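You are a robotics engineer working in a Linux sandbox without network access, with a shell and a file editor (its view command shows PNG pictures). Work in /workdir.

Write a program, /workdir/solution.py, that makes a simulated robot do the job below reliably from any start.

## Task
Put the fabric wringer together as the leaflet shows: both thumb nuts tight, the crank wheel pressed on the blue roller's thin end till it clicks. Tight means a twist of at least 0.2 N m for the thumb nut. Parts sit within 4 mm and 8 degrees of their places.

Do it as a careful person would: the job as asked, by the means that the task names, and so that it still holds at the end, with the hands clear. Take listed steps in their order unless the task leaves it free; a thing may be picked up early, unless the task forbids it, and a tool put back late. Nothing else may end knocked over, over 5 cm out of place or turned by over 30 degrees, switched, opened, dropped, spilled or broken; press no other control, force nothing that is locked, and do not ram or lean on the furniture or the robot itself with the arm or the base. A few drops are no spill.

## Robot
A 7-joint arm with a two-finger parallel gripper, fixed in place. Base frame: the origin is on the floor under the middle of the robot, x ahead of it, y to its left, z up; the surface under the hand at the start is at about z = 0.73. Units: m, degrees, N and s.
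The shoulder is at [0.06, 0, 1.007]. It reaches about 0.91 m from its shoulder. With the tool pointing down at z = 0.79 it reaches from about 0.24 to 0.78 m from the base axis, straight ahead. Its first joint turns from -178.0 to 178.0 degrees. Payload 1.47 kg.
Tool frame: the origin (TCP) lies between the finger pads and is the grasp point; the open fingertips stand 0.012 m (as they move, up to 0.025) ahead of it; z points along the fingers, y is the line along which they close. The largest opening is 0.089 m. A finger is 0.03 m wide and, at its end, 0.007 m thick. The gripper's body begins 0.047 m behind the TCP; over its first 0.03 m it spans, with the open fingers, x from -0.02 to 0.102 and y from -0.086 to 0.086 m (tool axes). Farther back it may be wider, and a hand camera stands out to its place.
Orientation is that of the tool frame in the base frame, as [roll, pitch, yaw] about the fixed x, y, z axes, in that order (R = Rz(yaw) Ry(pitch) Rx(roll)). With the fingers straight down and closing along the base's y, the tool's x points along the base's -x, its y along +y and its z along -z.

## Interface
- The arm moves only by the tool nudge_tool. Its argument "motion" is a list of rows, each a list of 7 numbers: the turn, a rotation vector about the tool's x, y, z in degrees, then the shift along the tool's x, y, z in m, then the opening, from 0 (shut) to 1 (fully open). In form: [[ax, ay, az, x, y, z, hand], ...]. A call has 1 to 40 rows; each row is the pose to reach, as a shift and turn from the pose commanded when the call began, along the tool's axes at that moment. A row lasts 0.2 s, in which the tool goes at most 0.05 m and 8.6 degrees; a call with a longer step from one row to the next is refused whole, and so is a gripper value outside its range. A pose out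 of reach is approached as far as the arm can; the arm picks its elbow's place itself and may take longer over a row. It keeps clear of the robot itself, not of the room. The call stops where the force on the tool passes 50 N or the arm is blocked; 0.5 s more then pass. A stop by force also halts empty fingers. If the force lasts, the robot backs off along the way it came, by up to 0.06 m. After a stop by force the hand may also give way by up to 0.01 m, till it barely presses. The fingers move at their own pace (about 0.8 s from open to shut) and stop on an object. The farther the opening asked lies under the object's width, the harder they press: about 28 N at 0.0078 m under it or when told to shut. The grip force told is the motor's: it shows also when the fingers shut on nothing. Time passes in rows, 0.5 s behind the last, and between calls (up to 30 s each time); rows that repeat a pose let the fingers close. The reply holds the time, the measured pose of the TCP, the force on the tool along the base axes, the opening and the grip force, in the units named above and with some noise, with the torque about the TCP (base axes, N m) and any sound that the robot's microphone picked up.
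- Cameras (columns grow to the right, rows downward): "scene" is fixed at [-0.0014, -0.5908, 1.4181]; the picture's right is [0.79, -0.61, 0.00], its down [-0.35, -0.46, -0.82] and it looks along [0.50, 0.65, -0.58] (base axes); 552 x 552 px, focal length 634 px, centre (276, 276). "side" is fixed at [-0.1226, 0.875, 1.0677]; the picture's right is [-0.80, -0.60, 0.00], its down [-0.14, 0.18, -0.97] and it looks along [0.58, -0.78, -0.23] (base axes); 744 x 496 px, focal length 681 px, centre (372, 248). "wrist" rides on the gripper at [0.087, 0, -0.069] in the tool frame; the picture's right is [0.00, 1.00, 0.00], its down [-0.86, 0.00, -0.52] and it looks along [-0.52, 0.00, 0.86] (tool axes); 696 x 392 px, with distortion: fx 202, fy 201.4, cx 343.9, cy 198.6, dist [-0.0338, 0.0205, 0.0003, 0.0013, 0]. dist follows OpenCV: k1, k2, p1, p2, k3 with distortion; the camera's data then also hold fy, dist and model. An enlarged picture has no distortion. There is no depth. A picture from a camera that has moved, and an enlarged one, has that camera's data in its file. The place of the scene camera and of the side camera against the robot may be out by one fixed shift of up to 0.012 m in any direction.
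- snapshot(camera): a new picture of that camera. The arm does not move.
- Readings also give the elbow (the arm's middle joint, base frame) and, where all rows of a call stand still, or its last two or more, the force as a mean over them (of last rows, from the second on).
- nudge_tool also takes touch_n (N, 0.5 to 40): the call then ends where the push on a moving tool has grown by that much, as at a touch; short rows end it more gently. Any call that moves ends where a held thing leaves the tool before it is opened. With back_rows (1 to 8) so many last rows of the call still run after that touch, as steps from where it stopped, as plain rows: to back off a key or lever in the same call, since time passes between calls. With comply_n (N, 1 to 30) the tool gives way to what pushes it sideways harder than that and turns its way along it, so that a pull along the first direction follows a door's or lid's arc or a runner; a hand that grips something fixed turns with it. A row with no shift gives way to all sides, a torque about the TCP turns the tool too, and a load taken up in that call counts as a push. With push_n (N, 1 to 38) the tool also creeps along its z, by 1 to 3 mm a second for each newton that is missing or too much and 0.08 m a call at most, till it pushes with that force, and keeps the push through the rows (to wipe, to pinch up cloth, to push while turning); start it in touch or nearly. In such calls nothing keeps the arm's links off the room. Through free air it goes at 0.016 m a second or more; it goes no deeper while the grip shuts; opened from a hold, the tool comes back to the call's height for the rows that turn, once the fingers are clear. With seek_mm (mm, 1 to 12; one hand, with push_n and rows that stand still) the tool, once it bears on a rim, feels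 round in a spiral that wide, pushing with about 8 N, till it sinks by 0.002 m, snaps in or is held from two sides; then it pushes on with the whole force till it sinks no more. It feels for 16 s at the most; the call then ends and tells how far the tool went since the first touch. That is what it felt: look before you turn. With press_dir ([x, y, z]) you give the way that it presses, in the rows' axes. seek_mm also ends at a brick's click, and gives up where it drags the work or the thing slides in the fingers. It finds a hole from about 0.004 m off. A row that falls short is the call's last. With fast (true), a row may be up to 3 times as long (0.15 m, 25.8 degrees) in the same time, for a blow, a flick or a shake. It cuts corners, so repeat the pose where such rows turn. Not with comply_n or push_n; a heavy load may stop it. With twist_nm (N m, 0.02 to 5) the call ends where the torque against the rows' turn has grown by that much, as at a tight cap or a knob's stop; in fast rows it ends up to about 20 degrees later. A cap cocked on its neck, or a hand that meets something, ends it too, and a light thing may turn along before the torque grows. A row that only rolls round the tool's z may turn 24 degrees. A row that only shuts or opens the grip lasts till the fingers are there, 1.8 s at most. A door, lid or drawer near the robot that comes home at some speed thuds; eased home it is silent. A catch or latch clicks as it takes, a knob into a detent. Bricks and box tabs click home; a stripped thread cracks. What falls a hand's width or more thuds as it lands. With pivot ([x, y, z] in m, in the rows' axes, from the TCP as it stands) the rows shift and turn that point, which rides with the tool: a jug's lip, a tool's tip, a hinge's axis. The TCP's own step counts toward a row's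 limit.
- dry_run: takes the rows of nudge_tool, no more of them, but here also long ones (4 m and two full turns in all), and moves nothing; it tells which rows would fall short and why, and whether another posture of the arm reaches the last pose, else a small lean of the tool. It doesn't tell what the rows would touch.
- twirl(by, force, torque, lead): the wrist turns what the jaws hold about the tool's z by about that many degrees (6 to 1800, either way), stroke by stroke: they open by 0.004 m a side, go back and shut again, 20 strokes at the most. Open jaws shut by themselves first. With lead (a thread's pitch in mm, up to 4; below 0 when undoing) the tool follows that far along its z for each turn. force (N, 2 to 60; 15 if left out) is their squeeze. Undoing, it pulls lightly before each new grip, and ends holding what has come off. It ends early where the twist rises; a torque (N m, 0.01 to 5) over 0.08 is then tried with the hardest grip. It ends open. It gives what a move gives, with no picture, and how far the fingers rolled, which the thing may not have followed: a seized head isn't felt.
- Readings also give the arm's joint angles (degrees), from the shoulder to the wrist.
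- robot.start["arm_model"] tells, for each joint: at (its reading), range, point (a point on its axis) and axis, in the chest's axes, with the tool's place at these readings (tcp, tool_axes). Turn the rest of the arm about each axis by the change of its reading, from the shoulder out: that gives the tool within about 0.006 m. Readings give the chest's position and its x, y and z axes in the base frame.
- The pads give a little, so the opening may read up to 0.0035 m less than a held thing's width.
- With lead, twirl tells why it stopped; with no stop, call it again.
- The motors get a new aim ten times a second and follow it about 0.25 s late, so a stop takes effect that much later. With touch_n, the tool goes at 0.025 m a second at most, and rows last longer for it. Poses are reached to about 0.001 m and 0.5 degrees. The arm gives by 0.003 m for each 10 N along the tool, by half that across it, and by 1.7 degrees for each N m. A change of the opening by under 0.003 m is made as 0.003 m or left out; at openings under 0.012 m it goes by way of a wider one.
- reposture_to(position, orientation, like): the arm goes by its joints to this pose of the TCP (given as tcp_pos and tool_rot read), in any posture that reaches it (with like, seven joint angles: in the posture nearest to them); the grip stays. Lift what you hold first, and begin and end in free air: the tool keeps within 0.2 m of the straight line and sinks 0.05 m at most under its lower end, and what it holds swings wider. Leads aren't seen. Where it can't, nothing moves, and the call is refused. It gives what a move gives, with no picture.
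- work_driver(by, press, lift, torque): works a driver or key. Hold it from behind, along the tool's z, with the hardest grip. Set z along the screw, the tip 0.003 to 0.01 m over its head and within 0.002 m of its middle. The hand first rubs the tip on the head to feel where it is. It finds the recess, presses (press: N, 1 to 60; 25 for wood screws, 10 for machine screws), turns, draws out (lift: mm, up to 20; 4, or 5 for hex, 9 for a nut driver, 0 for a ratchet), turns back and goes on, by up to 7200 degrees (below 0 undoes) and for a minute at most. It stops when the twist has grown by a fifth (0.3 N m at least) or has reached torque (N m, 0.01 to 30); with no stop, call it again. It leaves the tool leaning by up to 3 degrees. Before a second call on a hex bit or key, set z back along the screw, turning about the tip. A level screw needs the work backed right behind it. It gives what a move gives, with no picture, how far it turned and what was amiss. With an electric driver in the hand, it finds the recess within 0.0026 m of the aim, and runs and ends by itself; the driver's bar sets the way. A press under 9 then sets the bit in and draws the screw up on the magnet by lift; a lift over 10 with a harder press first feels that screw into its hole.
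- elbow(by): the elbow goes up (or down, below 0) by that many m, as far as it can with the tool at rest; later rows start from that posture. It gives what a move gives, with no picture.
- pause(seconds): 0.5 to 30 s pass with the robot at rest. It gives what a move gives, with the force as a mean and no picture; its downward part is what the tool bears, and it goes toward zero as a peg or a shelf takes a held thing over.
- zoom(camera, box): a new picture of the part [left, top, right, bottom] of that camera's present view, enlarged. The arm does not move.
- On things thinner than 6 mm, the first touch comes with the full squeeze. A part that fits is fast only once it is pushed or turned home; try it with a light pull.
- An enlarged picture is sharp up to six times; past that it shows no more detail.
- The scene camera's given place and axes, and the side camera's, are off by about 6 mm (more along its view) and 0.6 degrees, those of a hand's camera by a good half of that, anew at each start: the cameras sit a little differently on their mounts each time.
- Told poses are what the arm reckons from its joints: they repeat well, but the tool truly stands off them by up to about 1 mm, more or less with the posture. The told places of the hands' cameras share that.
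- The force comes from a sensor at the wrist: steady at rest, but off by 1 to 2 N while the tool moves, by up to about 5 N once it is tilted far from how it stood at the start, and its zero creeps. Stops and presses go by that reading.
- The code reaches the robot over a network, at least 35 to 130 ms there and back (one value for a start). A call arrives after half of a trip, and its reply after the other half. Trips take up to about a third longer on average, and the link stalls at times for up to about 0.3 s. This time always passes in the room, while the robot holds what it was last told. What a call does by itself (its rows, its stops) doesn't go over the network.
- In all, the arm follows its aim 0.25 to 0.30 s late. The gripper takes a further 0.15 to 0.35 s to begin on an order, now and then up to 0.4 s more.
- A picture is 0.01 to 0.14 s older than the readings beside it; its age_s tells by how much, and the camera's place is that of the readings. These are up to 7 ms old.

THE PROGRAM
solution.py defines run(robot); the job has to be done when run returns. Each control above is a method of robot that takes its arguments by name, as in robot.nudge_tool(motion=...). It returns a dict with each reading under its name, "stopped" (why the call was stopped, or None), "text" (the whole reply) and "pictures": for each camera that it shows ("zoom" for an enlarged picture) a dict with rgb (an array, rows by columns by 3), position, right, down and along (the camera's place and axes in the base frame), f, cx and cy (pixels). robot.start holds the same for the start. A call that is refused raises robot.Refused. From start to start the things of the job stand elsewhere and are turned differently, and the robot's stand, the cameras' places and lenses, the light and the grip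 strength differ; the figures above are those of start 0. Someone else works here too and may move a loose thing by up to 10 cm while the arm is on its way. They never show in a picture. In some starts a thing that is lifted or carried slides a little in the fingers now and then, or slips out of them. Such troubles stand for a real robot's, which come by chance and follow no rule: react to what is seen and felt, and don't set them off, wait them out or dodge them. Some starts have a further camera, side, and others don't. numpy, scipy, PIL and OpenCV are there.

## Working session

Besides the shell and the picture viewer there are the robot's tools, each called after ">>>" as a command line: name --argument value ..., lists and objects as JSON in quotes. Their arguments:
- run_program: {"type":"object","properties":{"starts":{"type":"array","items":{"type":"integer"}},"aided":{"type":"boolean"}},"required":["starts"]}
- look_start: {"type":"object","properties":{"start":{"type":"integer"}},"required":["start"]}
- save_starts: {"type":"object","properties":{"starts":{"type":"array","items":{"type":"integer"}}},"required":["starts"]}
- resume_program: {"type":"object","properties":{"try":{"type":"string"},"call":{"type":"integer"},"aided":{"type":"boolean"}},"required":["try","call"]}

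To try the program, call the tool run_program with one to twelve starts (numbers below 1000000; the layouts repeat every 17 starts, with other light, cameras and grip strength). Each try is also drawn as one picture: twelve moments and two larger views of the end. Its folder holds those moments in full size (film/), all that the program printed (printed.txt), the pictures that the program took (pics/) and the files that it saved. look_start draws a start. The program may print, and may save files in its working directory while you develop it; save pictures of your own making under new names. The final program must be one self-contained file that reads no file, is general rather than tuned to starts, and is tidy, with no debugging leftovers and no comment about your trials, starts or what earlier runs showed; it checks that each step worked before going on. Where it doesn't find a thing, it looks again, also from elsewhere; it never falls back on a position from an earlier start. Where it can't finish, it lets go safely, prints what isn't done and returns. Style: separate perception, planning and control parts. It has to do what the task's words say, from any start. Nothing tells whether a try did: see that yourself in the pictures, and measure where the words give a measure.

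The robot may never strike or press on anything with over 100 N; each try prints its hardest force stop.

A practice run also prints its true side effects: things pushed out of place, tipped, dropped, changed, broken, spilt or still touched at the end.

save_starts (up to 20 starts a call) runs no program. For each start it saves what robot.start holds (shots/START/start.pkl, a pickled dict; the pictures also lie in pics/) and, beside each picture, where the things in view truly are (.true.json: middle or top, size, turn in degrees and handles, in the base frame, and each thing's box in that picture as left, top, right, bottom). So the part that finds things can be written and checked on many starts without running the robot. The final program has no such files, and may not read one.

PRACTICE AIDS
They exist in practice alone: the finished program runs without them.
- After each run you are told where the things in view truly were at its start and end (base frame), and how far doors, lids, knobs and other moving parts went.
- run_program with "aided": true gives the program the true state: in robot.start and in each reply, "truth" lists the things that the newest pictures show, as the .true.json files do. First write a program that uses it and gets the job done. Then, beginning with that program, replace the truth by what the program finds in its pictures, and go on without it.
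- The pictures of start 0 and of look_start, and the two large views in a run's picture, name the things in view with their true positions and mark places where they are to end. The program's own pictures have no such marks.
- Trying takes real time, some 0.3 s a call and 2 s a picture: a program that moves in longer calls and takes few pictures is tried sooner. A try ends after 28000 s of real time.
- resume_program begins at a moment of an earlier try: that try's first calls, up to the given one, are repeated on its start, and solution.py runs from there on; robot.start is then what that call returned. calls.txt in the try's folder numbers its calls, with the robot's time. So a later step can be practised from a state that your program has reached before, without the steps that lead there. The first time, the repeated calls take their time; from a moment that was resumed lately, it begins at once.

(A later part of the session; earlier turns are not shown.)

```bash
cd /workdir && ls -la . src dev runs shots | head -150
```

```text
.:
total 56
drwxr-xr-x  8 agent agent  4096 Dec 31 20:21 .
drwxr-xr-x 22 root  root   4096 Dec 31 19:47 ..
drwxr-xr-x  4 agent agent  4096 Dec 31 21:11 dev
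drwxr-xr-x  2 agent agent  4096 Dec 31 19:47 pics
drwxr-xr-x 14 agent agent  4096 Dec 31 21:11 runs
drwxr-xr-x 19 agent agent  4096 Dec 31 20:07 shots
-rw-r--r--  1 agent agent 23064 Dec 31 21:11 solution.py
drwxr-xr-x  2 agent agent  4096 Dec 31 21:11 src
drwxr-xr-x  3 agent agent  4096 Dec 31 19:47 start0

dev:
total 30536
drwxr-xr-x 4 agent agent    4096 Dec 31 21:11 .
drwxr-xr-x 8 agent agent    4096 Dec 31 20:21 ..
-rw-r--r-- 1 agent agent    3751 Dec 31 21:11 c1.py
drwxr-xr-x 2 agent agent    4096 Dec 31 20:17 d2
drwxr-xr-x 2 agent agent    4096 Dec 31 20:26 d3
-rw-r--r-- 1 agent agent     254 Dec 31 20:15 dump.py
-rw-r--r-- 1 agent agent     826 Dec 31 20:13 e1.py
-rw-r--r-- 1 agent agent    2886 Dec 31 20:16 e2.py
-rw-r--r-- 1 agent agent    2732 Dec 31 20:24 e3.py
-rw-r--r-- 1 agent agent    1190 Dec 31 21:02 k1.py
-rw-r--r-- 1 agent agent    1087 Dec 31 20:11 lay.py
-rw-r--r-- 1 agent agent     982 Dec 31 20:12 lay2.py
-rw-r--r-- 1 agent agent 3617183 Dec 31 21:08 m.png
-rw-r--r-- 1 agent agent 7089982 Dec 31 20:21 m0.png
-rw-r--r-- 1 agent agent 3349837 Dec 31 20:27 m2.png
-rw-r--r-- 1 agent agent 3341366 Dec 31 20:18 m3.png
-rw-r--r-- 1 agent agent 3221427 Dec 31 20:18 m4.png
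-rw-r--r-- 1 agent agent    2022 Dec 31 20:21 m_frame.py
-rw-r--r-- 1 agent agent    2137 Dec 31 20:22 m_frame2.py
-rw-r--r-- 1 agent agent    2605 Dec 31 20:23 m_frame3.py
-rw-r--r-- 1 agent agent    3658 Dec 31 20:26 m_parts.py
-rw-r--r-- 1 agent agent    5059 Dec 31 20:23 meas.py
-rw-r--r-- 1 agent agent     442 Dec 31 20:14 mont.py
-rw-r--r-- 1 agent agent 4122267 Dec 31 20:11 scenes.png
-rw-r--r-- 1 agent agent    1942 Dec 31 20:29 t1.py
-rw-r--r-- 1 agent agent    2564 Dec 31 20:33 t2.py
-rw-r--r-- 1 agent agent    1105 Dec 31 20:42 t3.py
-rw-r--r-- 1 agent agent    3553 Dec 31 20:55 t4.py
-rw-r--r-- 1 agent agent    1613 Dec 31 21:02 t5.py
-rw-r--r-- 1 agent agent    4586 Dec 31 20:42 tlib.py
-rw-r--r-- 1 agent agent 6393126 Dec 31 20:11 wrists.png
-rw-r--r-- 1 agent agent    1284 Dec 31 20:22 x_frame.pkl
-rw-r--r-- 1 agent agent    1284 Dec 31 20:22 x_frame2.pkl
-rw-r--r-- 1 agent agent    1902 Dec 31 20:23 x_frame3.pkl
-rw-r--r-- 1 agent agent    2804 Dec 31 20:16 xlib.py

runs:
total 56
drwxr-xr-x 14 agent agent 4096 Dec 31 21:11 .
drwxr-xr-x  8 agent agent 4096 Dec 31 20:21 ..
drwxr-xr-x  4 agent agent 4096 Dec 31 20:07 002_start0
drwxr-xr-x  4 agent agent 4096 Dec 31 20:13 003_start0
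drwxr-xr-x  4 agent agent 4096 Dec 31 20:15 004_start0
drwxr-xr-x  4 agent agent 4096 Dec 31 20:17 005_start0
drwxr-xr-x  4 agent agent 4096 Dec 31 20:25 006_start0
drwxr-xr-x  4 agent agent 4096 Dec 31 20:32 007_start0
drwxr-xr-x  4 agent agent 4096 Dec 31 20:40 008_start0
drwxr-xr-x  4 agent agent 4096 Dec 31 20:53 009_start0
drwxr-xr-x  4 agent agent 4096 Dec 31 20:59 010_start0
drwxr-xr-x  4 agent agent 4096 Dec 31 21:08 011_start0
drwxr-xr-x  4 agent agent 4096 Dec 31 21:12 012_start14
drwxr-xr-x  4 agent agent 4096 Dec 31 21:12 012_start7

shots:
total 76
drwxr-xr-x 19 agent agent 4096 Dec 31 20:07 .
drwxr-xr-x  8 agent agent 4096 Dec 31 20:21 ..
drwxr-xr-x  3 agent agent 4096 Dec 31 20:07 0
drwxr-xr-x  3 agent agent 4096 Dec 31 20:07 1
drwxr-xr-x  3 agent agent 4096 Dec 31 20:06 10
drwxr-xr-x  3 agent agent 4096 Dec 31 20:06 11
drwxr-xr-x  3 agent agent 4096 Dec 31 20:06 12
drwxr-xr-x  3 agent agent 4096 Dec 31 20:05 13
drwxr-xr-x  3 agent agent 4096 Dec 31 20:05 14
drwxr-xr-x  3 agent agent 4096 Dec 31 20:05 15
drwxr-xr-x  3 agent agent 4096 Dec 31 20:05 16
drwxr-xr-x  3 agent agent 4096 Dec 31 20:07 2
drwxr-xr-x  3 agent agent 4096 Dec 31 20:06 3
drwxr-xr-x  3 agent agent 4096 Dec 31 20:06 4
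drwxr-xr-x  3 agent agent 4096 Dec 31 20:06 5
drwxr-xr-x  3 agent agent 4096 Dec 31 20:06 6
drwxr-xr-x  3 agent agent 4096 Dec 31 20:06 7
drwxr-xr-x  3 agent agent 4096 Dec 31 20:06 8
drwxr-xr-x  3 agent agent 4096 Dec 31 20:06 9

src:
total 40
drwxr-xr-x 2 agent agent 4096 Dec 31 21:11 .
drwxr-xr-x 8 agent agent 4096 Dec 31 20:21 ..
-rw-r--r-- 1 agent agent  497 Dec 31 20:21 00_head.py
-rw-r--r-- 1 agent agent 9341 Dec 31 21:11 10_geom.py
-rw-r--r-- 1 agent agent 4688 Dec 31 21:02 40_kin.py
-rw-r--r-- 1 agent agent 4787 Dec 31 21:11 50_arm.py
```

```bash
cd /workdir && cat src/00_head.py src/10_geom.py src/40_kin.py src/50_arm.py
```

```text
"""Assembles the fabric wringer in the order of its leaflet.

Sections: geometry (poses, solids, the parts' drawings), perception (cameras, finding and
fitting parts), planning (arm model, clearance, choice of grips), control (moves and guarded
moves) and the job itself.  Lengths are in metres unless a table says millimetres.
"""
import itertools
import math

import cv2
import numpy as np
from scipy import ndimage
from scipy.spatial.transform import Rotation

MM = 0.001
X, Y, Z = np.eye(3)


# ======================================================================================
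# Geometry
# ======================================================================================

def turn(axis, degrees):
    """Rotation matrix about an axis."""
    x, y, z = unit(axis)
    cross = np.array([[0, -z, y], [z, 0, -x], [-y, x, 0]])
    angle = math.radians(degrees)
    return np.eye(3) + math.sin(angle) * cross + (1 - math.cos(angle)) * cross @ cross


def unit(v):
    v = np.asarray(v, float)
    return v / max(np.linalg.norm(v), 1e-12)


def pose(position=(0, 0, 0), rotation=None):
    """4 x 4 pose from a position and a rotation matrix."""
    result = np.eye(4)
    result[:3, 3] = position
    if rotation is not None:
        result[:3, :3] = rotation
    return result


def squared(matrix):
    """The rotation matrix nearest to a rounded one."""
    u, _, v = np.linalg.svd(matrix)
    return u @ v


def spin(axis, degrees):
    """Pose that only turns."""
    return pose(rotation=turn(axis, degrees))


def inverse(p):
    return pose(-p[:3, :3].T @ p[:3, 3], p[:3, :3].T)


def apply(p, points):
    return np.asarray(points, float) @ p[:3, :3].T + p[:3, 3]


def shifted(p, offset):
    """The pose moved by an offset along the base axes."""
    return pose(p[:3, 3] + offset, p[:3, :3])


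def twist(values):
    """Small pose from a shift (m) and a rotation vector (radians)."""
    angle = np.linalg.norm(values[3:])
    return pose(values[:3], turn(values[3:], math.degrees(angle)) if angle > 0 else None)


def rotation_vector(rotation):
    return Rotation.from_matrix(rotation).as_rotvec(degrees=True)


def angle_between(a, b):
    return math.degrees(math.acos(np.clip(unit(a) @ unit(b), -1, 1)))


def heading(v):
    return math.degrees(math.atan2(v[1], v[0]))


def wrap(degrees):
    return (degrees + 180) % 360 - 180


def gap_between(a, b):
    """Distance (m) and angle (degrees) between two poses."""
    return (np.linalg.norm(a[:3, 3] - b[:3, 3]),
            np.linalg.norm(rotation_vector(a[:3, :3].T @ b[:3, :3])))


def aligning(a, b):
    """The least rotation that takes direction a to direction b."""
    axis = np.cross(a, b)
    if np.linalg.norm(axis) < 1e-9:
        axis = np.cross(a, X if abs(unit(a)[0]) < 0.9 else Y)
    return turn(axis, angle_between(a, b))


def between(waypoints, stride, swing):
    """Poses along straight pieces through the waypoints, at most a stride and a swing apart."""
    poses = [waypoints[0]]
    for a, b in zip(waypoints, waypoints[1:]):
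        distance, angle = gap_between(a, b)
        count = max(1, math.ceil(max(distance / stride, angle / swing) - 1e-6))
        axis = rotation_vector(a[:3, :3].T @ b[:3, :3])
        poses += [pose(a[:3, 3] + (b[:3, 3] - a[:3, 3]) * s, a[:3, :3] @ turn(axis, angle * s))
                  for s in np.arange(1, count + 1) / count]
    return poses


def downward(yaw):
    """Tool rotation with the fingers straight down and the hand camera toward that heading."""
    return turn(Z, yaw) @ turn(X, 180)


class Solid:
    """A body made of boxes and of cylinders along its z, with flat marks drawn on it.

    All in millimetres: a box is (x0, x1, y0, y1, z0, z1), a cylinder (x, y, radius, z0, z1),
    a line two points, a ring (x, y, radius, z).  Plain boxes and cylinders take up room but
    have no edges worth looking for.
    """

    def __init__(self, boxes=(), cylinders=(), lines=(), rings=(), plain_boxes=(),
                 plain_cylinders=()):
        corners = np.array([*boxes, *plain_boxes], float).reshape(-1, 3, 2) * MM
        self.low, self.high = corners.min(axis=2), corners.max(axis=2)
        self.cylinders = np.array([*cylinders, *plain_cylinders], float).reshape(-1, 5) * MM
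        self.cylinders[:, 3:].sort(axis=1)
        self.edged_boxes, self.edged_cylinders = len(boxes), len(cylinders)
        self.lines = np.array(lines, float).reshape(-1, 2, 3) * MM
        self.rings = np.array(rings, float).reshape(-1, 4) * MM
        c = self.cylinders
        lows = np.vstack([self.low, np.c_[c[:, :2] - c[:, 2:3], c[:, 3]]])
        highs = np.vstack([self.high, np.c_[c[:, :2] + c[:, 2:3], c[:, 4]]])
        self.bounds = np.array([lows.min(axis=0), highs.max(axis=0)])
        self.middle = self.bounds.mean(axis=0)
        self.radius = np.linalg.norm(self.bounds[1] - self.middle)

    def corners(self):
        return np.array(list(itertools.product(*self.bounds.T)))

    def cast(self, eye, rays):
        """Depth along each ray to the first face that it hits, and a code for that face."""
        depth = np.full(len(rays), np.inf)
        face = np.full(len(rays), -1)
        rays = np.where(np.abs(rays) < 1e-12, 1e-12, rays)
        for low, high in zip(self.low, self.high):
            a, b = (low - eye) / rays, (high - eye) / rays
            near = np.minimum(a, b)
            enter = near.max(axis=1)
            hit = (enter < np.maximum(a, b).min(axis=1)) & (enter > 0) & (enter < depth)
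            depth[hit], face[hit] = enter[hit], near[hit].argmax(axis=1)
        flat = (rays[:, :2] ** 2).sum(axis=1)
        for x, y, radius, z0, z1 in self.cylinders:
            offset = eye[:2] - (x, y)
            half = rays[:, :2] @ offset / flat
            square = half ** 2 - (offset @ offset - radius ** 2) / flat
            root = np.sqrt(np.maximum(square, 0))
            a, b = (z0 - eye[2]) / rays[:, 2], (z1 - eye[2]) / rays[:, 2]
            side, cap = -half - root, np.minimum(a, b)
            enter = np.maximum(side, cap)
            hit = ((square > 0) & (enter < np.minimum(root - half, np.maximum(a, b)))
                   & (enter > 0) & (enter < depth))
            depth[hit], face[hit] = enter[hit], np.where(side > cap, 3, 2)[hit]
        return depth, face

    def distance(self, points):
        """Signed distance of each point from the body."""
        best = np.full(len(points), np.inf)
        for low, high in zip(self.low, self.high):
            out = np.maximum(low - points, points - high)
            best = np.minimum(best, np.linalg.norm(np.maximum(out, 0), axis=1)
                              + np.minimum(out.max(axis=1), 0))
        for x, y, radius, z0, z1 in self.cylinders:
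            a = np.hypot(points[:, 0] - x, points[:, 1] - y) - radius
            b = np.maximum(z0 - points[:, 2], points[:, 2] - z1)
            best = np.minimum(best, np.hypot(np.maximum(a, 0), np.maximum(b, 0))
                              + np.minimum(np.maximum(a, b), 0))
        return best

    def edges(self, eye, step):
        """Points and tangents of all edges and contours, and which of them are flat marks."""
        segments, circles = [], []
        for low, high in zip(self.low[:self.edged_boxes], self.high):
            for axis, picks in itertools.product(range(3), itertools.product((0, 1), repeat=2)):
                start = np.where(np.insert(picks, axis, 0), high, low)
                segments.append((start, np.where(np.arange(3) == axis, high, start), False))
        for x, y, radius, z0, z1 in self.cylinders[:self.edged_cylinders]:
            circles += [(x, y, radius, z0, False), (x, y, radius, z1, False)]
            away = math.hypot(eye[0] - x, eye[1] - y)
            for sign in (-1, 1) if away > radius else ():
                a = math.atan2(eye[1] - y, eye[0] - x) + sign * math.acos(radius / away)
                at = (x + radius * math.cos(a), y + radius * math.sin(a))
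                segments.append((np.array([*at, z0]), np.array([*at, z1]), False))
        segments += [(a, b, True) for a, b in self.lines]
        circles += [(*ring, True) for ring in self.rings]
        points, tangents, marks = [], [], []
        for a, b, mark in segments:
            count = max(1, round(np.linalg.norm(b - a) / step))
            points.append(a + np.outer((np.arange(count) + 0.5) / count, b - a))
            tangents.append(np.tile(unit(b - a), (count, 1)))
            marks.append(np.full(count, mark))
        for x, y, radius, z, mark in circles:
            count = max(12, round(2 * math.pi * radius / step))
            a = np.arange(count) * 2 * math.pi / count
            points.append(np.c_[x + radius * np.cos(a), y + radius * np.sin(a), np.full(count, z)])
            tangents.append(np.c_[-np.sin(a), np.cos(a), np.zeros(count)])
            marks.append(np.full(count, mark))
        return np.vstack(points), np.vstack(tangents), np.concatenate(marks)

    def skin(self, step):
        """Points spread over the surface."""
        def steps(a, b):
            return np.linspace(a, b, max(2, math.ceil((b - a) / step) + 1))

        points = []
        for low, high in zip(self.low, self.high):
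            grid = np.stack(np.meshgrid(*map(steps, low, high)), axis=-1).reshape(-1, 3)
            points.append(grid[(np.isclose(grid, low) | np.isclose(grid, high)).any(axis=1)])
        for x, y, radius, z0, z1 in self.cylinders:
            loops = [(radius, z) for z in steps(z0, z1)]
            loops += [(r, z) for r in steps(0, radius)[:-1] for z in (z0, z1)]
            for r, z in loops:
                a = steps(0, 2 * math.pi * r)[1:] / max(r, 1e-9)
                points.append(np.c_[x + r * np.cos(a), y + r * np.sin(a), np.full(len(a), z)])
        points = np.vstack(points)
        return points[self.distance(points) > -0.2 * MM]




# ======================================================================================
# Planning
# ======================================================================================

class Kinematics:
    """The arm's joints: where they put the tool, and which angles reach a pose."""

    USUAL = np.array([0.0, 0.0, 0.0, 125.0, 0.0, 55.0, 0.0])
    STRAIN = np.array([0.0, 0.3, 1.0, 0.0, 0.25, 0.0, 0.1])
    MARGIN = np.array([10.0, 10.0, 10.0, 3.0, 12.0, 10.0, 8.0])

    def __init__(self, start):
        model = start["arm_model"]
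        chest = pose(start["chest position"], np.array(start["chest axes"]).T)
        self.at = np.array(model["at"])
        self.limits = np.array(model["range"]).T + np.outer([1, -1], self.MARGIN)
        self.points = apply(chest, model["point"])
        self.axes = np.array([unit(a) for a in model["axis"]]) @ chest[:3, :3].T
        self.tool = chest @ pose(model["tcp"], squared(np.array(model["tool_axes"]).T))
        self.shoulder = self.points[1]
        self.cross = np.array([np.cross(np.eye(3), a) for a in self.axes])

    def forward(self, joints):
        """Tool poses, joint points and joint axes for rows of joint angles."""
        angles = np.radians(np.atleast_2d(joints) - self.at)[..., None, None]
        steps = np.tile(np.eye(4), (len(angles), 7, 1, 1))
        steps[..., :3, :3] += (np.sin(angles) * self.cross
                               + (1 - np.cos(angles)) * (self.cross @ self.cross))
        steps[..., :3, 3] = self.points - np.einsum("njab,jb->nja", steps[..., :3, :3], self.points)
        for j in range(1, 7):
            steps[:, j] = steps[:, j - 1] @ steps[:, j]
        points = np.einsum("njab,jb->nja", steps[..., :3, :3], self.points) + steps[..., :3, 3]
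        axes = np.einsum("njab,jb->nja", steps[..., :3, :3], self.axes)
        return steps[:, 6] @ self.tool, points, axes

    def solve(self, targets, seeds, rounds=30, relax=0.0):
        """Joint angles for each target from its seed, and whether they reach it."""
        joints = np.array(seeds, float)
        for left in range(rounds, -1, -1):
            tools, points, axes = self.forward(joints)
            turns = targets[:, :3, :3] @ tools[:, :3, :3].transpose(0, 2, 1)
            error = np.c_[(targets - tools)[:, :3, 3], 0.3 * Rotation.from_matrix(turns).as_rotvec()]
            if left == 0:
                return joints, np.linalg.norm(error, axis=1) < 1.0 * MM
            columns = np.concatenate([np.cross(axes, tools[:, None, :3, 3] - points), 0.3 * axes], 2)
            drift = np.radians(self.USUAL - joints) * self.STRAIN * (relax if left > 8 else 0)
            error -= np.einsum("nja,nj->na", columns, drift)
            gram = columns.transpose(0, 2, 1) @ columns + 2e-4 * np.eye(6)
            step = np.degrees(drift + (columns @ np.linalg.solve(gram, error[..., None]))[..., 0])
            step /= np.maximum(1, np.abs(step).max(axis=1, keepdims=True) / 25)
            joints = np.clip(joints + step, *self.limits)

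    def strain(self, joints):
        """How awkward a posture is: far from the usual one, near a limit or near a dead point."""
        room = np.minimum(joints - self.limits[0], self.limits[1] - joints)
        cramped = (np.maximum(0, 1 - room[..., [4, 6]] / 25) ** 2).sum(axis=-1)
        dead = np.maximum(0, 1 - joints[..., 5] / 22) ** 2
        return ((self.STRAIN * np.radians(joints - self.USUAL) ** 2).sum(axis=-1)
                + cramped + np.minimum(dead, 1.5))

    def postures(self, targets):
        """The least awkward posture for each target and its strain, infinite if out of reach."""
        targets = np.asarray(targets)
        variants = [(0, 0, 55), (0, 70, 55), (0, -70, 55), (0, 0, -25), (35, 0, 55), (-35, 0, 55)]
        seeds = np.tile(self.USUAL, (len(targets), len(variants), 1))
        seeds[:, :, [2, 4, 5]] = variants
        for target, rows in zip(targets, seeds):
            azimuth = heading(target[:3, 3] - 0.2 * target[:3, 2] - self.shoulder)
            rows[:, 0] = azimuth - rows[:, 2]
        tools = self.forward(seeds.reshape(-1, 7))[0]
        many = np.repeat(targets, len(variants), axis=0)
        between = tools[:, :3, :3].transpose(0, 2, 1) @ many[:, :3, :3]
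        roll = np.arctan2(between[:, 1, 0] - between[:, 0, 1], between[:, 0, 0] + between[:, 1, 1])
        seeds = seeds.reshape(-1, 7)
        seeds[:, 6] = np.degrees(roll)
        joints, reached = self.solve(many, seeds, relax=0.3)
        strains = np.where(reached, self.strain(joints), np.inf).reshape(len(targets), -1)
        best = strains.argmin(axis=1) + np.arange(len(targets)) * len(variants)
        return joints[best], strains.min(axis=1)


# ======================================================================================
# Control
# ======================================================================================

class Setback(Exception):
    """A step went wrong in a way that a fresh look and another try may mend."""


class Arm:
    """Moves the tool by poses in the base frame and keeps the latest readings."""

    def __init__(self, robot):
        self.robot = robot
        self._read(robot.start)
        self.aim = self.tool
        self.opening = self.width

    def _read(self, reply):
        rotation = Rotation.from_euler("xyz", reply["tool_rot"], degrees=True).as_matrix()
        self.tool = pose(reply["tcp_pos"], rotation)
        self.joints = np.array(reply["joint angles"])
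        self.force = np.array(reply.get("mean force") or reply["ft_force"])
        self.torque = np.array(reply["wrist_torque"])
        self.width = reply["grip_width"]
        self.text = reply["text"]

    def _rows(self, poses):
        hand = min(1.0, self.opening / FULL_OPENING)
        steps = [inverse(self.aim) @ p for p in poses]
        return [[*rotation_vector(s[:3, :3]).tolist(), *s[:3, 3].tolist(), hand] for s in steps]

    def _track(self, expected):
        """Keeps the commanded pose in step with the measured one, past the arm's small scatter."""
        shift = self.tool[:3, 3] - expected[:3, 3]
        lean = rotation_vector(self.tool[:3, :3] @ expected[:3, :3].T)
        slack = 0.8 * MM + 0.3 * MM * np.linalg.norm(self.force)
        shift -= np.clip(shift, -slack, slack)
        lean -= np.clip(lean, -0.5, 0.5)
        self.aim = pose(expected[:3, 3] + shift, turn(lean, np.linalg.norm(lean)) @ expected[:3, :3])

    def follow(self, waypoints, stride=0.04, swing=8.0, hold=0, **options):
        """Goes through the poses.  Returns None, or why it stopped: touch, lost or blocked."""
        poses = between([self.aim, *waypoints], stride, swing)[1:]
        poses += poses[-1:] * hold
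        while poses:
            count = 1
            while count < min(40, len(poses)) and gap_between(self.aim, poses[count])[1] < 165:
                count += 1
            batch, poses = poses[:count], poses[count:]
            reply = self.robot.nudge_tool(motion=self._rows(batch), **options)
            self._read(reply)
            why = reply["stopped"] or ""
            if "as much as was asked" in why:
                self._track(self._nearest_on([self.aim, *batch]))
                return "touch"
            if why or "out of reach" in self.text:
                self.aim = self.tool
                return "lost" if "left the tool" in why else "blocked"
            self._track(batch[-1])
        return None

    def _nearest_on(self, poses):
        fine = between(poses, 0.2 * MM, 0.3)
        places = np.array([p[:3, 3] + 0.03 * p[:3, 0] for p in fine])
        here = self.tool[:3, 3] + 0.03 * self.tool[:3, 0]
        return fine[np.linalg.norm(places - here, axis=1).argmin()]

    def move(self, *waypoints, **options):
        """A move through free air, which nothing ought to stop."""
        why = self.follow(waypoints, **options)
        if why:
            raise Setback({"lost": "the part left the fingers", "touch": "the hand met something",
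                           "blocked": "the arm stopped short"}[why])

    def feel(self, target, newtons, stride=0.005):
        """A slow move that ends at a touch.  Returns whether it touched."""
        why = self.follow([target], stride=stride, touch_n=newtons)
        if why == "lost":
            raise Setback("the part left the fingers")
        return why is not None

    def set_opening(self, opening):
        self.opening = max(0.0, opening)
        self.follow([self.aim])

    def reaches(self, waypoints):
        """Whether the arm, from its present posture, gets through the poses."""
        stride, swing = 0.05, 12.0
        while len(poses := between([self.aim, *waypoints], stride, swing)[1:]) > 40:
            stride, swing, waypoints = stride * 1.3, swing * 1.3, waypoints[::-2][::-1]
        return "every row is in reach" in self.robot.dry_run(motion=self._rows(poses))["text"]

    def reposture(self, target, joints):
        angles = Rotation.from_matrix(target[:3, :3]).as_euler("xyz", degrees=True)
        try:
            reply = self.robot.reposture_to(position=target[:3, 3].tolist(),
                                            orientation=angles.tolist(), like=joints.tolist())
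        except self.robot.Refused as refusal:
            raise Setback(f"the arm can't change its posture: {refusal}") from None
        self._read(reply)
        self._track(target)
        if reply["stopped"]:
            self.aim = self.tool
            raise Setback(reply["stopped"])
```

```bash
cd /workdir && cat dev/c1.py dev/meas.py dev/m_frame3.py dev/mont.py
```

```text
FULL_OPENING=0.0888
import json,time
def run(robot):
    t0=time.time()
    arm=Arm(robot); K=Kinematics(robot.start); log=[]
    L=robot.start['truth']; L=L if isinstance(L,list) else L['things']
    def get(n): return [t for t in L if n in t['name']]
    def zoom(name,P=None,half=None,box=None):
        if box is None:
            c=np.array([[0,1,0],[-.8564,0,-.5165],[-.5165,0,.8564]])@(apply(inverse(arm.tool),P)-[0.087,0,-0.069]); u=344+202*c[0]/c[2]; v=198+202*c[1]/c[2]
            h=min(max(202*half/c[2],33),195); w=h*696/392; l=min(max(u-w,0),696-2*w); t=min(max(v-h,0),392-2*h); box=[l,t,l+2*w,t+2*h]
        r=robot.zoom(camera='wrist',box=[float(b) for b in box]); z=r['pictures']['zoom']
        tr=r['truth'] if isinstance(r['truth'],list) else r['truth']['things']
        log.append(dict(name=name,tool=arm.tool.tolist(),w=arm.width,joints=arm.joints.tolist(),truth=tr,**{k:np.array(v).tolist() for k,v in z.items() if k!='rgb'}))
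    def go(p,R,rep=False):
        T=pose(p,R); q,s=K.postures([T])
        if not np.isfinite(s[0]): print('unreachable',p); return False
        if rep: arm.reposture(T,q[0]); arm.move(T,hold=1); return True
        qs=np.linspace(arm.joints,q[0],6)[1:]; fk=K.forward(qs)[0]; a=arm.aim[:3,3]
        hi=max(a[2],p[2],0.96 if np.linalg.norm(a[:2]-p[:2])>0.02 else 0)
        path=[pose([*a[:2],hi],arm.aim[:3,:3])]+[pose([*(a+(p-a)*(i+1)/5)[:2],hi],f[:3,:3] if i<4 else R) for i,f in enumerate(fk)]+[T]
        if not arm.reaches(path):
            print('dry',robot.dry_run(motion=arm._rows(path))['text']); arm.move(shifted(arm.aim,[0,0,max(0,1.03-arm.aim[2,3])])); H=pose([*p[:2],max(p[2],1.03)],R); arm.reposture(H,K.postures([H])[0][0]); path=[T]
        arm.move(*path,hold=2)
        if np.abs(arm.joints-q[0]).max()>20: print('posture',arm.joints.round(),q[0].round())
        return True
    bar=get('top bar')[0]; yaw=bar['yaw']+90; M=pose([*bar['centre'][:2],0.739],turn(Z,yaw))@pose([0,-0.407,0])
    f=get('frame')[0]; F=pose([*f['centre'][:2],0.739],turn(Z,f['yaw'])); az=heading(F[:3,3]-K.shoulder)
    def cam(p,y): R=downward(y); return np.array(p)-R@[0.087,0,-0.069],R
    go(*cam(F[:3,3]+[0,0,0.46],az),rep=True); zoom('wide',box=[0,0,696,392]); zoom('fingers',box=[214,180,474,326])
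    for y in (-0.2,0.1,0.38):
        go(*cam(apply(M,[0.11,y,0.42]),yaw)); zoom('survey',apply(M,[0.045,y,0]),0.2)
    fy=f['yaw']+90 if abs(wrap(f['yaw']+90-az))<=90 else f['yaw']-90
    for d in (0,75,-75):
        go(*cam(F[:3,3]+[0,0,0.33]+turn(Z,fy+d)@[0.05,0,0],fy+d)); zoom('frame',F[:3,3]+[0,0,0.07],0.075 if d==0 else 0.125)
    small=sorted([t for t in L if max(t['size'])<0.1],key=lambda t:apply(inverse(M),t['centre'])[1])
    for t in small:
        P=np.array(t['centre']); y=heading(P-K.shoulder)+np.random.uniform(-60,60)
        if go(*cam(P+[0,0,0.28]+turn(Z,y)@[0.07,0,0],y)): zoom(t['name'],P+[*np.random.uniform(-.005,.005,2),0],0.045)
    for t in sorted([t for t in L if max(t['size'])>0.1 and 'frame' not in t['name']],key=lambda t:-apply(inverse(M),t['centre'])[1]):
        P=np.array(t['centre'])
        if go(*cam(P+[0,0,0.28]+turn(Z,yaw)@[0.03,0,0],yaw)): zoom(t['name'],P,0.085)
    for tilt in (30,40,50):
        T=F@pose([0,-0.0454,0.071],turn(X,tilt)@downward(180))@pose([0,0,-0.018]); q,s=K.postures([T]); H=shifted(T,[0,0,0.15])
        try: arm.move(shifted(arm.aim,[0,0,max(0,1.0-arm.aim[2,3])])); arm.reposture(H,K.postures([H])[0][0])
        except Setback as e: print(e); continue
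        print(tilt,q.round(),s,(K.forward(q)[1][0,[4,6]]-K.shoulder).round(3),robot.dry_run(motion=arm._rows(between([arm.aim,T],0.02,10)[1:]))['text'])
    json.dump(dict(log=log,truth=L,M=M.tolist()),open('log.json','w')); print('real',time.time()-t0); print('.'*2500)
"""dev: fit dimensions + poses on stored pictures"""
import pickle,sys
exec(open('/workdir/src/00_head.py').read()+open('/workdir/src/10_geom.py').read())
class V:
    def __init__(s,z,tool=None,kind='wrist'):
        s.rgb=z['rgb']; s.f=z['f']; s.c=np.array([z['cx'],z['cy']]); s.kind=kind; s.tool=tool
        R=np.array([z['right'],z['down'],z['along']]).T; u,_,vt=np.linalg.svd(R)
        s.told=pose(z['position'],u@vt)
        s.img=cv2.GaussianBlur(np.log(s.rgb.astype(np.float32)+25),(0,0),0.8)
    def proj(s,P): return s.c+s.f*P[:,:2]/P[:,2:]
def samples(solid,C,v,step,occ=()):
    eye=inverse(C)[:3,3]
    P,T,M=solid.edges(eye,step)
    ray=P-eye; d=np.linalg.norm(ray,axis=1); side=np.cross(ray,T); side/=np.linalg.norm(side,axis=1)[:,None]+1e-12
    r1=(ray+side*2e-5)/d[:,None]; r2=(ray-side*2e-5)/d[:,None]
    d1,f1=solid.cast(eye,r1); d2,f2=solid.cast(eye,r2)
    tol=0.0008
    ok=(np.minimum(d1,d2)>d-tol)&(M|(f1!=f2)|(np.abs(np.minimum(d1,9)-np.minimum(d2,9))>tol))
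    Pc=apply(C,P); u=v.proj(Pc); H,W=v.rgb.shape[:2]
    ok&=(Pc[:,2]>0.01)&(u[:,0]>5)&(u[:,1]>5)&(u[:,0]<W-5)&(u[:,1]<H-5)
    t=v.proj(apply(C,P+T*1e-4))-u; tl=np.linalg.norm(t,axis=1); t/=tl[:,None]+1e-12
    ok&=tl>0.15*v.f*1e-4/np.abs(Pc[:,2])
    return P,u,np.c_[-t[:,1],t[:,0]],ok,np.isinf(d1)|np.isinf(d2)
def search(v,u,n,L):
    s=np.arange(-L-1,L+1.01,0.5); t=np.c_[n[:,1],-n[:,0]]
    pr=0
    for k in (-1.5,0,1.5):
        q=(u[:,None]+s[None,:,None]*n[:,None]+k*t[:,None]-0.5).astype(np.float32)
        pr=pr+cv2.remap(v.img,q[...,0],q[...,1],cv2.INTER_LINEAR,borderMode=cv2.BORDER_REPLICATE)/3
    g=np.linalg.norm(pr[:,2:]-pr[:,:-2],axis=2); s=s[1:-1]
    pk=(g[:,1:-1]>=g[:,2:])&(g[:,1:-1]>g[:,:-2])
    sc=np.where(pk,np.sqrt(g[:,1:-1])*np.exp(-(s[1:-1]/L)**2),0); i=sc.argmax(1)+1; r=np.arange(len(u))
    a,b,c=g[r,i-1],g[r,i],g[r,i+1]
    return s[i]+0.25*(a-c)/np.minimum(a-2*b+c,-1e-9),np.where(sc.max(1)>0,b,0)
def fit(items,x0,sig,Ls=(20,12,8,5,3,3,2),step=0.0015,g0=0.08):
    """items: list of (view, fn(x)->(solid,C)); x dict; sig dict of prior sigmas"""
    keys=list(sig); x=dict(x0)
    for L in Ls:
        obs=[]
        for v,fn in items:
            so,C=fn(x); P,u,n,ok,sil=samples(so,C,v,step)
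            if ok.sum()<3: continue
            s,g=search(v,u[ok],n[ok],L)
            J=np.zeros((ok.sum(),len(keys)))
            for j,k in enumerate(keys):
                y=dict(x); h=sig[k]*1e-4; y[k]+=h; so2,C2=fn(y)
                if so2 is so: P2=P
                else: P2=so2.edges(inverse(C)[:3,3],step)[0]
                if len(P2)!=len(P):
                    y[k]-=2*h; h=-h; so2,C2=fn(y); P2=so2.edges(inverse(C)[:3,3],step)[0]
                    if len(P2)!=len(P): continue
                J[:,j]=((v.proj(apply(C2,P2[ok]))-u[ok])*n[ok]).sum(1)/h*sig[k]
            obs.append((J,s,np.clip(g/g0,0,1)**2))
        J,s,w0=[np.concatenate(a) for a in zip(*obs)]
        pr=np.array([(x[k]-x0[k])/sig[k] for k in keys]); dx=np.zeros(len(keys))
        for it in range(8):
            r=s-J@dx; w=w0/(1+(r/(L/4+0.2))**2)**2/(1+L/2)**2
            A=J.T@(J*w[:,None])+np.eye(len(keys)); dx=np.linalg.solve(A,J.T@(w*s)-pr)
        for k,d in zip(keys,dx): x[k]+=d*sig[k]
    sd=np.sqrt(np.diag(np.linalg.inv(A)))
    print('n',len(s),'medres',np.median(np.abs(r)).round(2),' '.join(f'{k}={x[k]:.2f}~{e*sig[k]:.2f}' for k,e in zip(keys,sd)))
    return x
def draw(items,x,out,cols=3,step=0.0015,sc=1):
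    ims={}
    for v,fn in items:
        im=ims.setdefault(id(v),cv2.resize(np.clip(v.rgb[:,:,::-1]*1.3,0,255).astype(np.uint8),None,fx=sc,fy=sc))
        so,C=fn(x); P,u,n,ok,sil=samples(so,C,v,step)
        for p in u[ok]: im[int(p[1]*sc),int(p[0]*sc)]=(255,0,255); im[int(p[1]*sc),int(p[0]*sc)-1]=(255,255,255)
    ims=list(ims.values()); H=max(i.shape[0] for i in ims); W=max(i.shape[1] for i in ims)
    M=np.zeros(((len(ims)+cols-1)//cols*H,cols*W,3),np.uint8)
    for k,i in enumerate(ims): M[k//cols*H:k//cols*H+i.shape[0],k%cols*W:k%cols*W+i.shape[1]]=i
    cv2.imwrite(out,M)
def tw(x,p): return twist(np.array([x.get(p+k,0)*MM for k in 'xyz']+[math.radians(x.get(p+k,0)) for k in 'abc']))
def six(p,t,r): return {**{p+k:t for k in 'xyz'},**{p+k:r for k in 'abc'}}
def cache(fn,keys):
    memo={}
    def g(x):
        k=tuple(x[k] for k in keys)
        if k not in memo: memo[k]=fn(x)
        return memo[k]
    return g
def load(path):
    return [V(z,pose(p,R),'fixed' if z['rgb'].shape[1]!=696 else 'wrist') for n,p,R,z in pickle.load(open(path,'rb'))]
def coarse(item,x,R=60,step=0.002):
    v,fn=item; so,C=fn(x); P,u,n,ok,sil=samples(so,C,v,step); u,n=u[ok],n[ok]
    im=cv2.GaussianBlur(v.img,(0,0),1.5); gx=cv2.Sobel(im,-1,1,0); gy=cv2.Sobel(im,-1,0,1); H,W=gx.shape[:2]
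    best=(-1,)
    for dx in range(-R,R+1,2):
        for dy in range(-R,R+1,2):
            a=np.clip((u[:,0]+dx).astype(int),0,W-1); b=np.clip((u[:,1]+dy).astype(int),0,H-1)
            s=np.minimum(np.linalg.norm(gx[b,a]*n[:,:1]+gy[b,a]*n[:,1:],axis=1),0.6).mean()
            if s>best[0]: best=(s,dx,dy)
    return best[1:]
exec(open('/workdir/dev/meas.py').read())
L=load('/workdir/runs/005_start0/log.pkl')
import json
for i in (7,9):
    z=json.load(open(f'/workdir/runs/002_start0/pics/{i:03d}_zoom.json')); z['rgb']=cv2.imread(f'/workdir/runs/002_start0/pics/{i:03d}_zoom.png')[:,:,::-1].copy(); L.append(V(z))
D=dict(ci=101,co=115,s=8,po=27,top=136,st=37,sh=69,sz=79,li=50,lo=56,lz=79,bz=10,sx=108,sy=17.5,stop=160,pi=98,pO=118,py=15,pz=22,fx=81,fy=29,ft=3,fe=30,fz=15,ax0=39,ax1=86,ay0=35,ay1=55)
def frame(d):
    b=[];c=[];l=[]
    for e in (-1,1):
        for s in (-1,1):
            b+=[(e*d['ci'],e*d['co'],s*d['s'],s*d['po'],d['bz'],d['top']),(e*d['ci'],e*d['co'],s*d['po'],s*d['lo'],d['bz'],d['sh']),(e*d['ci'],e*d['co'],s*d['po'],s*d['st'],d['sh'],d['sz']),(e*d['ci'],e*d['co'],s*d['li'],s*d['lo'],d['sh'],d['lz'])]
            b+=[(e*d['fe'],e*d['fx'],s*d['fy'],s*(d['fy']+d['ft']),d['bz'],d['fz'])]
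        b+=[(e*d['pi'],e*d['pO'],-d['py'],d['py'],d['bz'],d['pz']),(e*d['fx'],e*(d['fx']+d['ft']),-d['fy']-d['ft'],d['fy']+d['ft'],d['bz'],d['fz'])]
        c+=[(e*d['sx'],e*d['sy'],3,d['top'],d['stop'])]
        t=[(d['ax0'],e*d['ay0'],d['bz']+.3),(d['ax0'],e*d['ay1'],d['bz']+.3),(d['ax1'],e*(d['ay0']+d['ay1'])/2,d['bz']+.3)]
        l+=[(t[i],t[i-1]) for i in range(3)]
    return Solid(b,c,l,plain_boxes=[(-121,121,-58,58,0,d['bz'])])
fr=cache(frame,list(D))
F0=pose([0.499,0.102,0.739],turn(Z,-90))
def item(i,p): 
    v=L[i]; return v,lambda x:(fr(x),inverse(v.told@tw(x,p)@tw(x,f'v{i}'))@F0@tw(x,'F'))
items=[item(i,'w') for i in (9,10,11,12,13,14,15,16,17,28)]+[item(i,'S') for i in (41,42,40,44)]+[item(45,'C')]


x=pickle.load(open('/workdir/dev/x_frame2.pkl','rb'))
for k in 'top sh sz lz bz pz fz'.split(): x[k]+=1.1
x.update(ft=3,stop=159.5,pi=95,pO=115,ax1=89,wz=x['wz']-1,**six('S',0,0))
dx,dy=coarse(items[13],x); x['Sb']=-math.degrees(dx/L[44].f); x['Sa']=math.degrees(dy/L[44].f)
x=fit(items[13:14],x,six('S',8,1),Ls=(10,8,5,4,3),step=0.003)
sig={**six('w',3,.4),**six('S',10,1),**six('C',10,1),'Fx':.3,'Fy':.3,'Fc':.3}
x=fit(items,x,sig,Ls=(6,5,4,3),step=0.002)
sig.update({k:3 for k in D if k not in('bz',)}); 
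for i in (9,12,15,28): sig.update(six(f'v{i}',0.3,0.05))
for k in sig: x.setdefault(k,0)
def item2(i,j):
    v=L[i]; return v,lambda x:(fr(x),inverse(v.told@tw(x,'w')@tw(x,f'v{j}'))@F0@tw(x,'F'))
items[:10]=[item2(i,j) for i,j in ((9,9),(10,9),(11,9),(12,12),(13,12),(14,12),(15,15),(16,15),(17,15),(28,28))]
x=fit(items,x,sig,Ls=(4,4,3,3,2,2),step=0.002)
draw([items[i] for i in (10,11,12,13)],x,'/workdir/dev/m.png',cols=2)
pickle.dump(x,open('/workdir/dev/x_frame3.pkl','wb'))
import sys,cv2,numpy as np
out=sys.argv[1]; cols=int(sys.argv[2]); fs=sys.argv[3:]
ims=[cv2.imread(f) for f in fs]
H=max(i.shape[0] for i in ims); W=max(i.shape[1] for i in ims)
rows=(len(ims)+cols-1)//cols
M=np.zeros((rows*H,cols*W,3),np.uint8)
for k,(i,f) in enumerate(zip(ims,fs)):
    y,x=k//cols*H,k%cols*W
    M[y:y+i.shape[0],x:x+i.shape[1]]=i
    cv2.putText(M,f.split('/')[-1][:-4],(x+3,y+14),0,0.5,(255,255,0),1)
cv2.imwrite(out,M)
```

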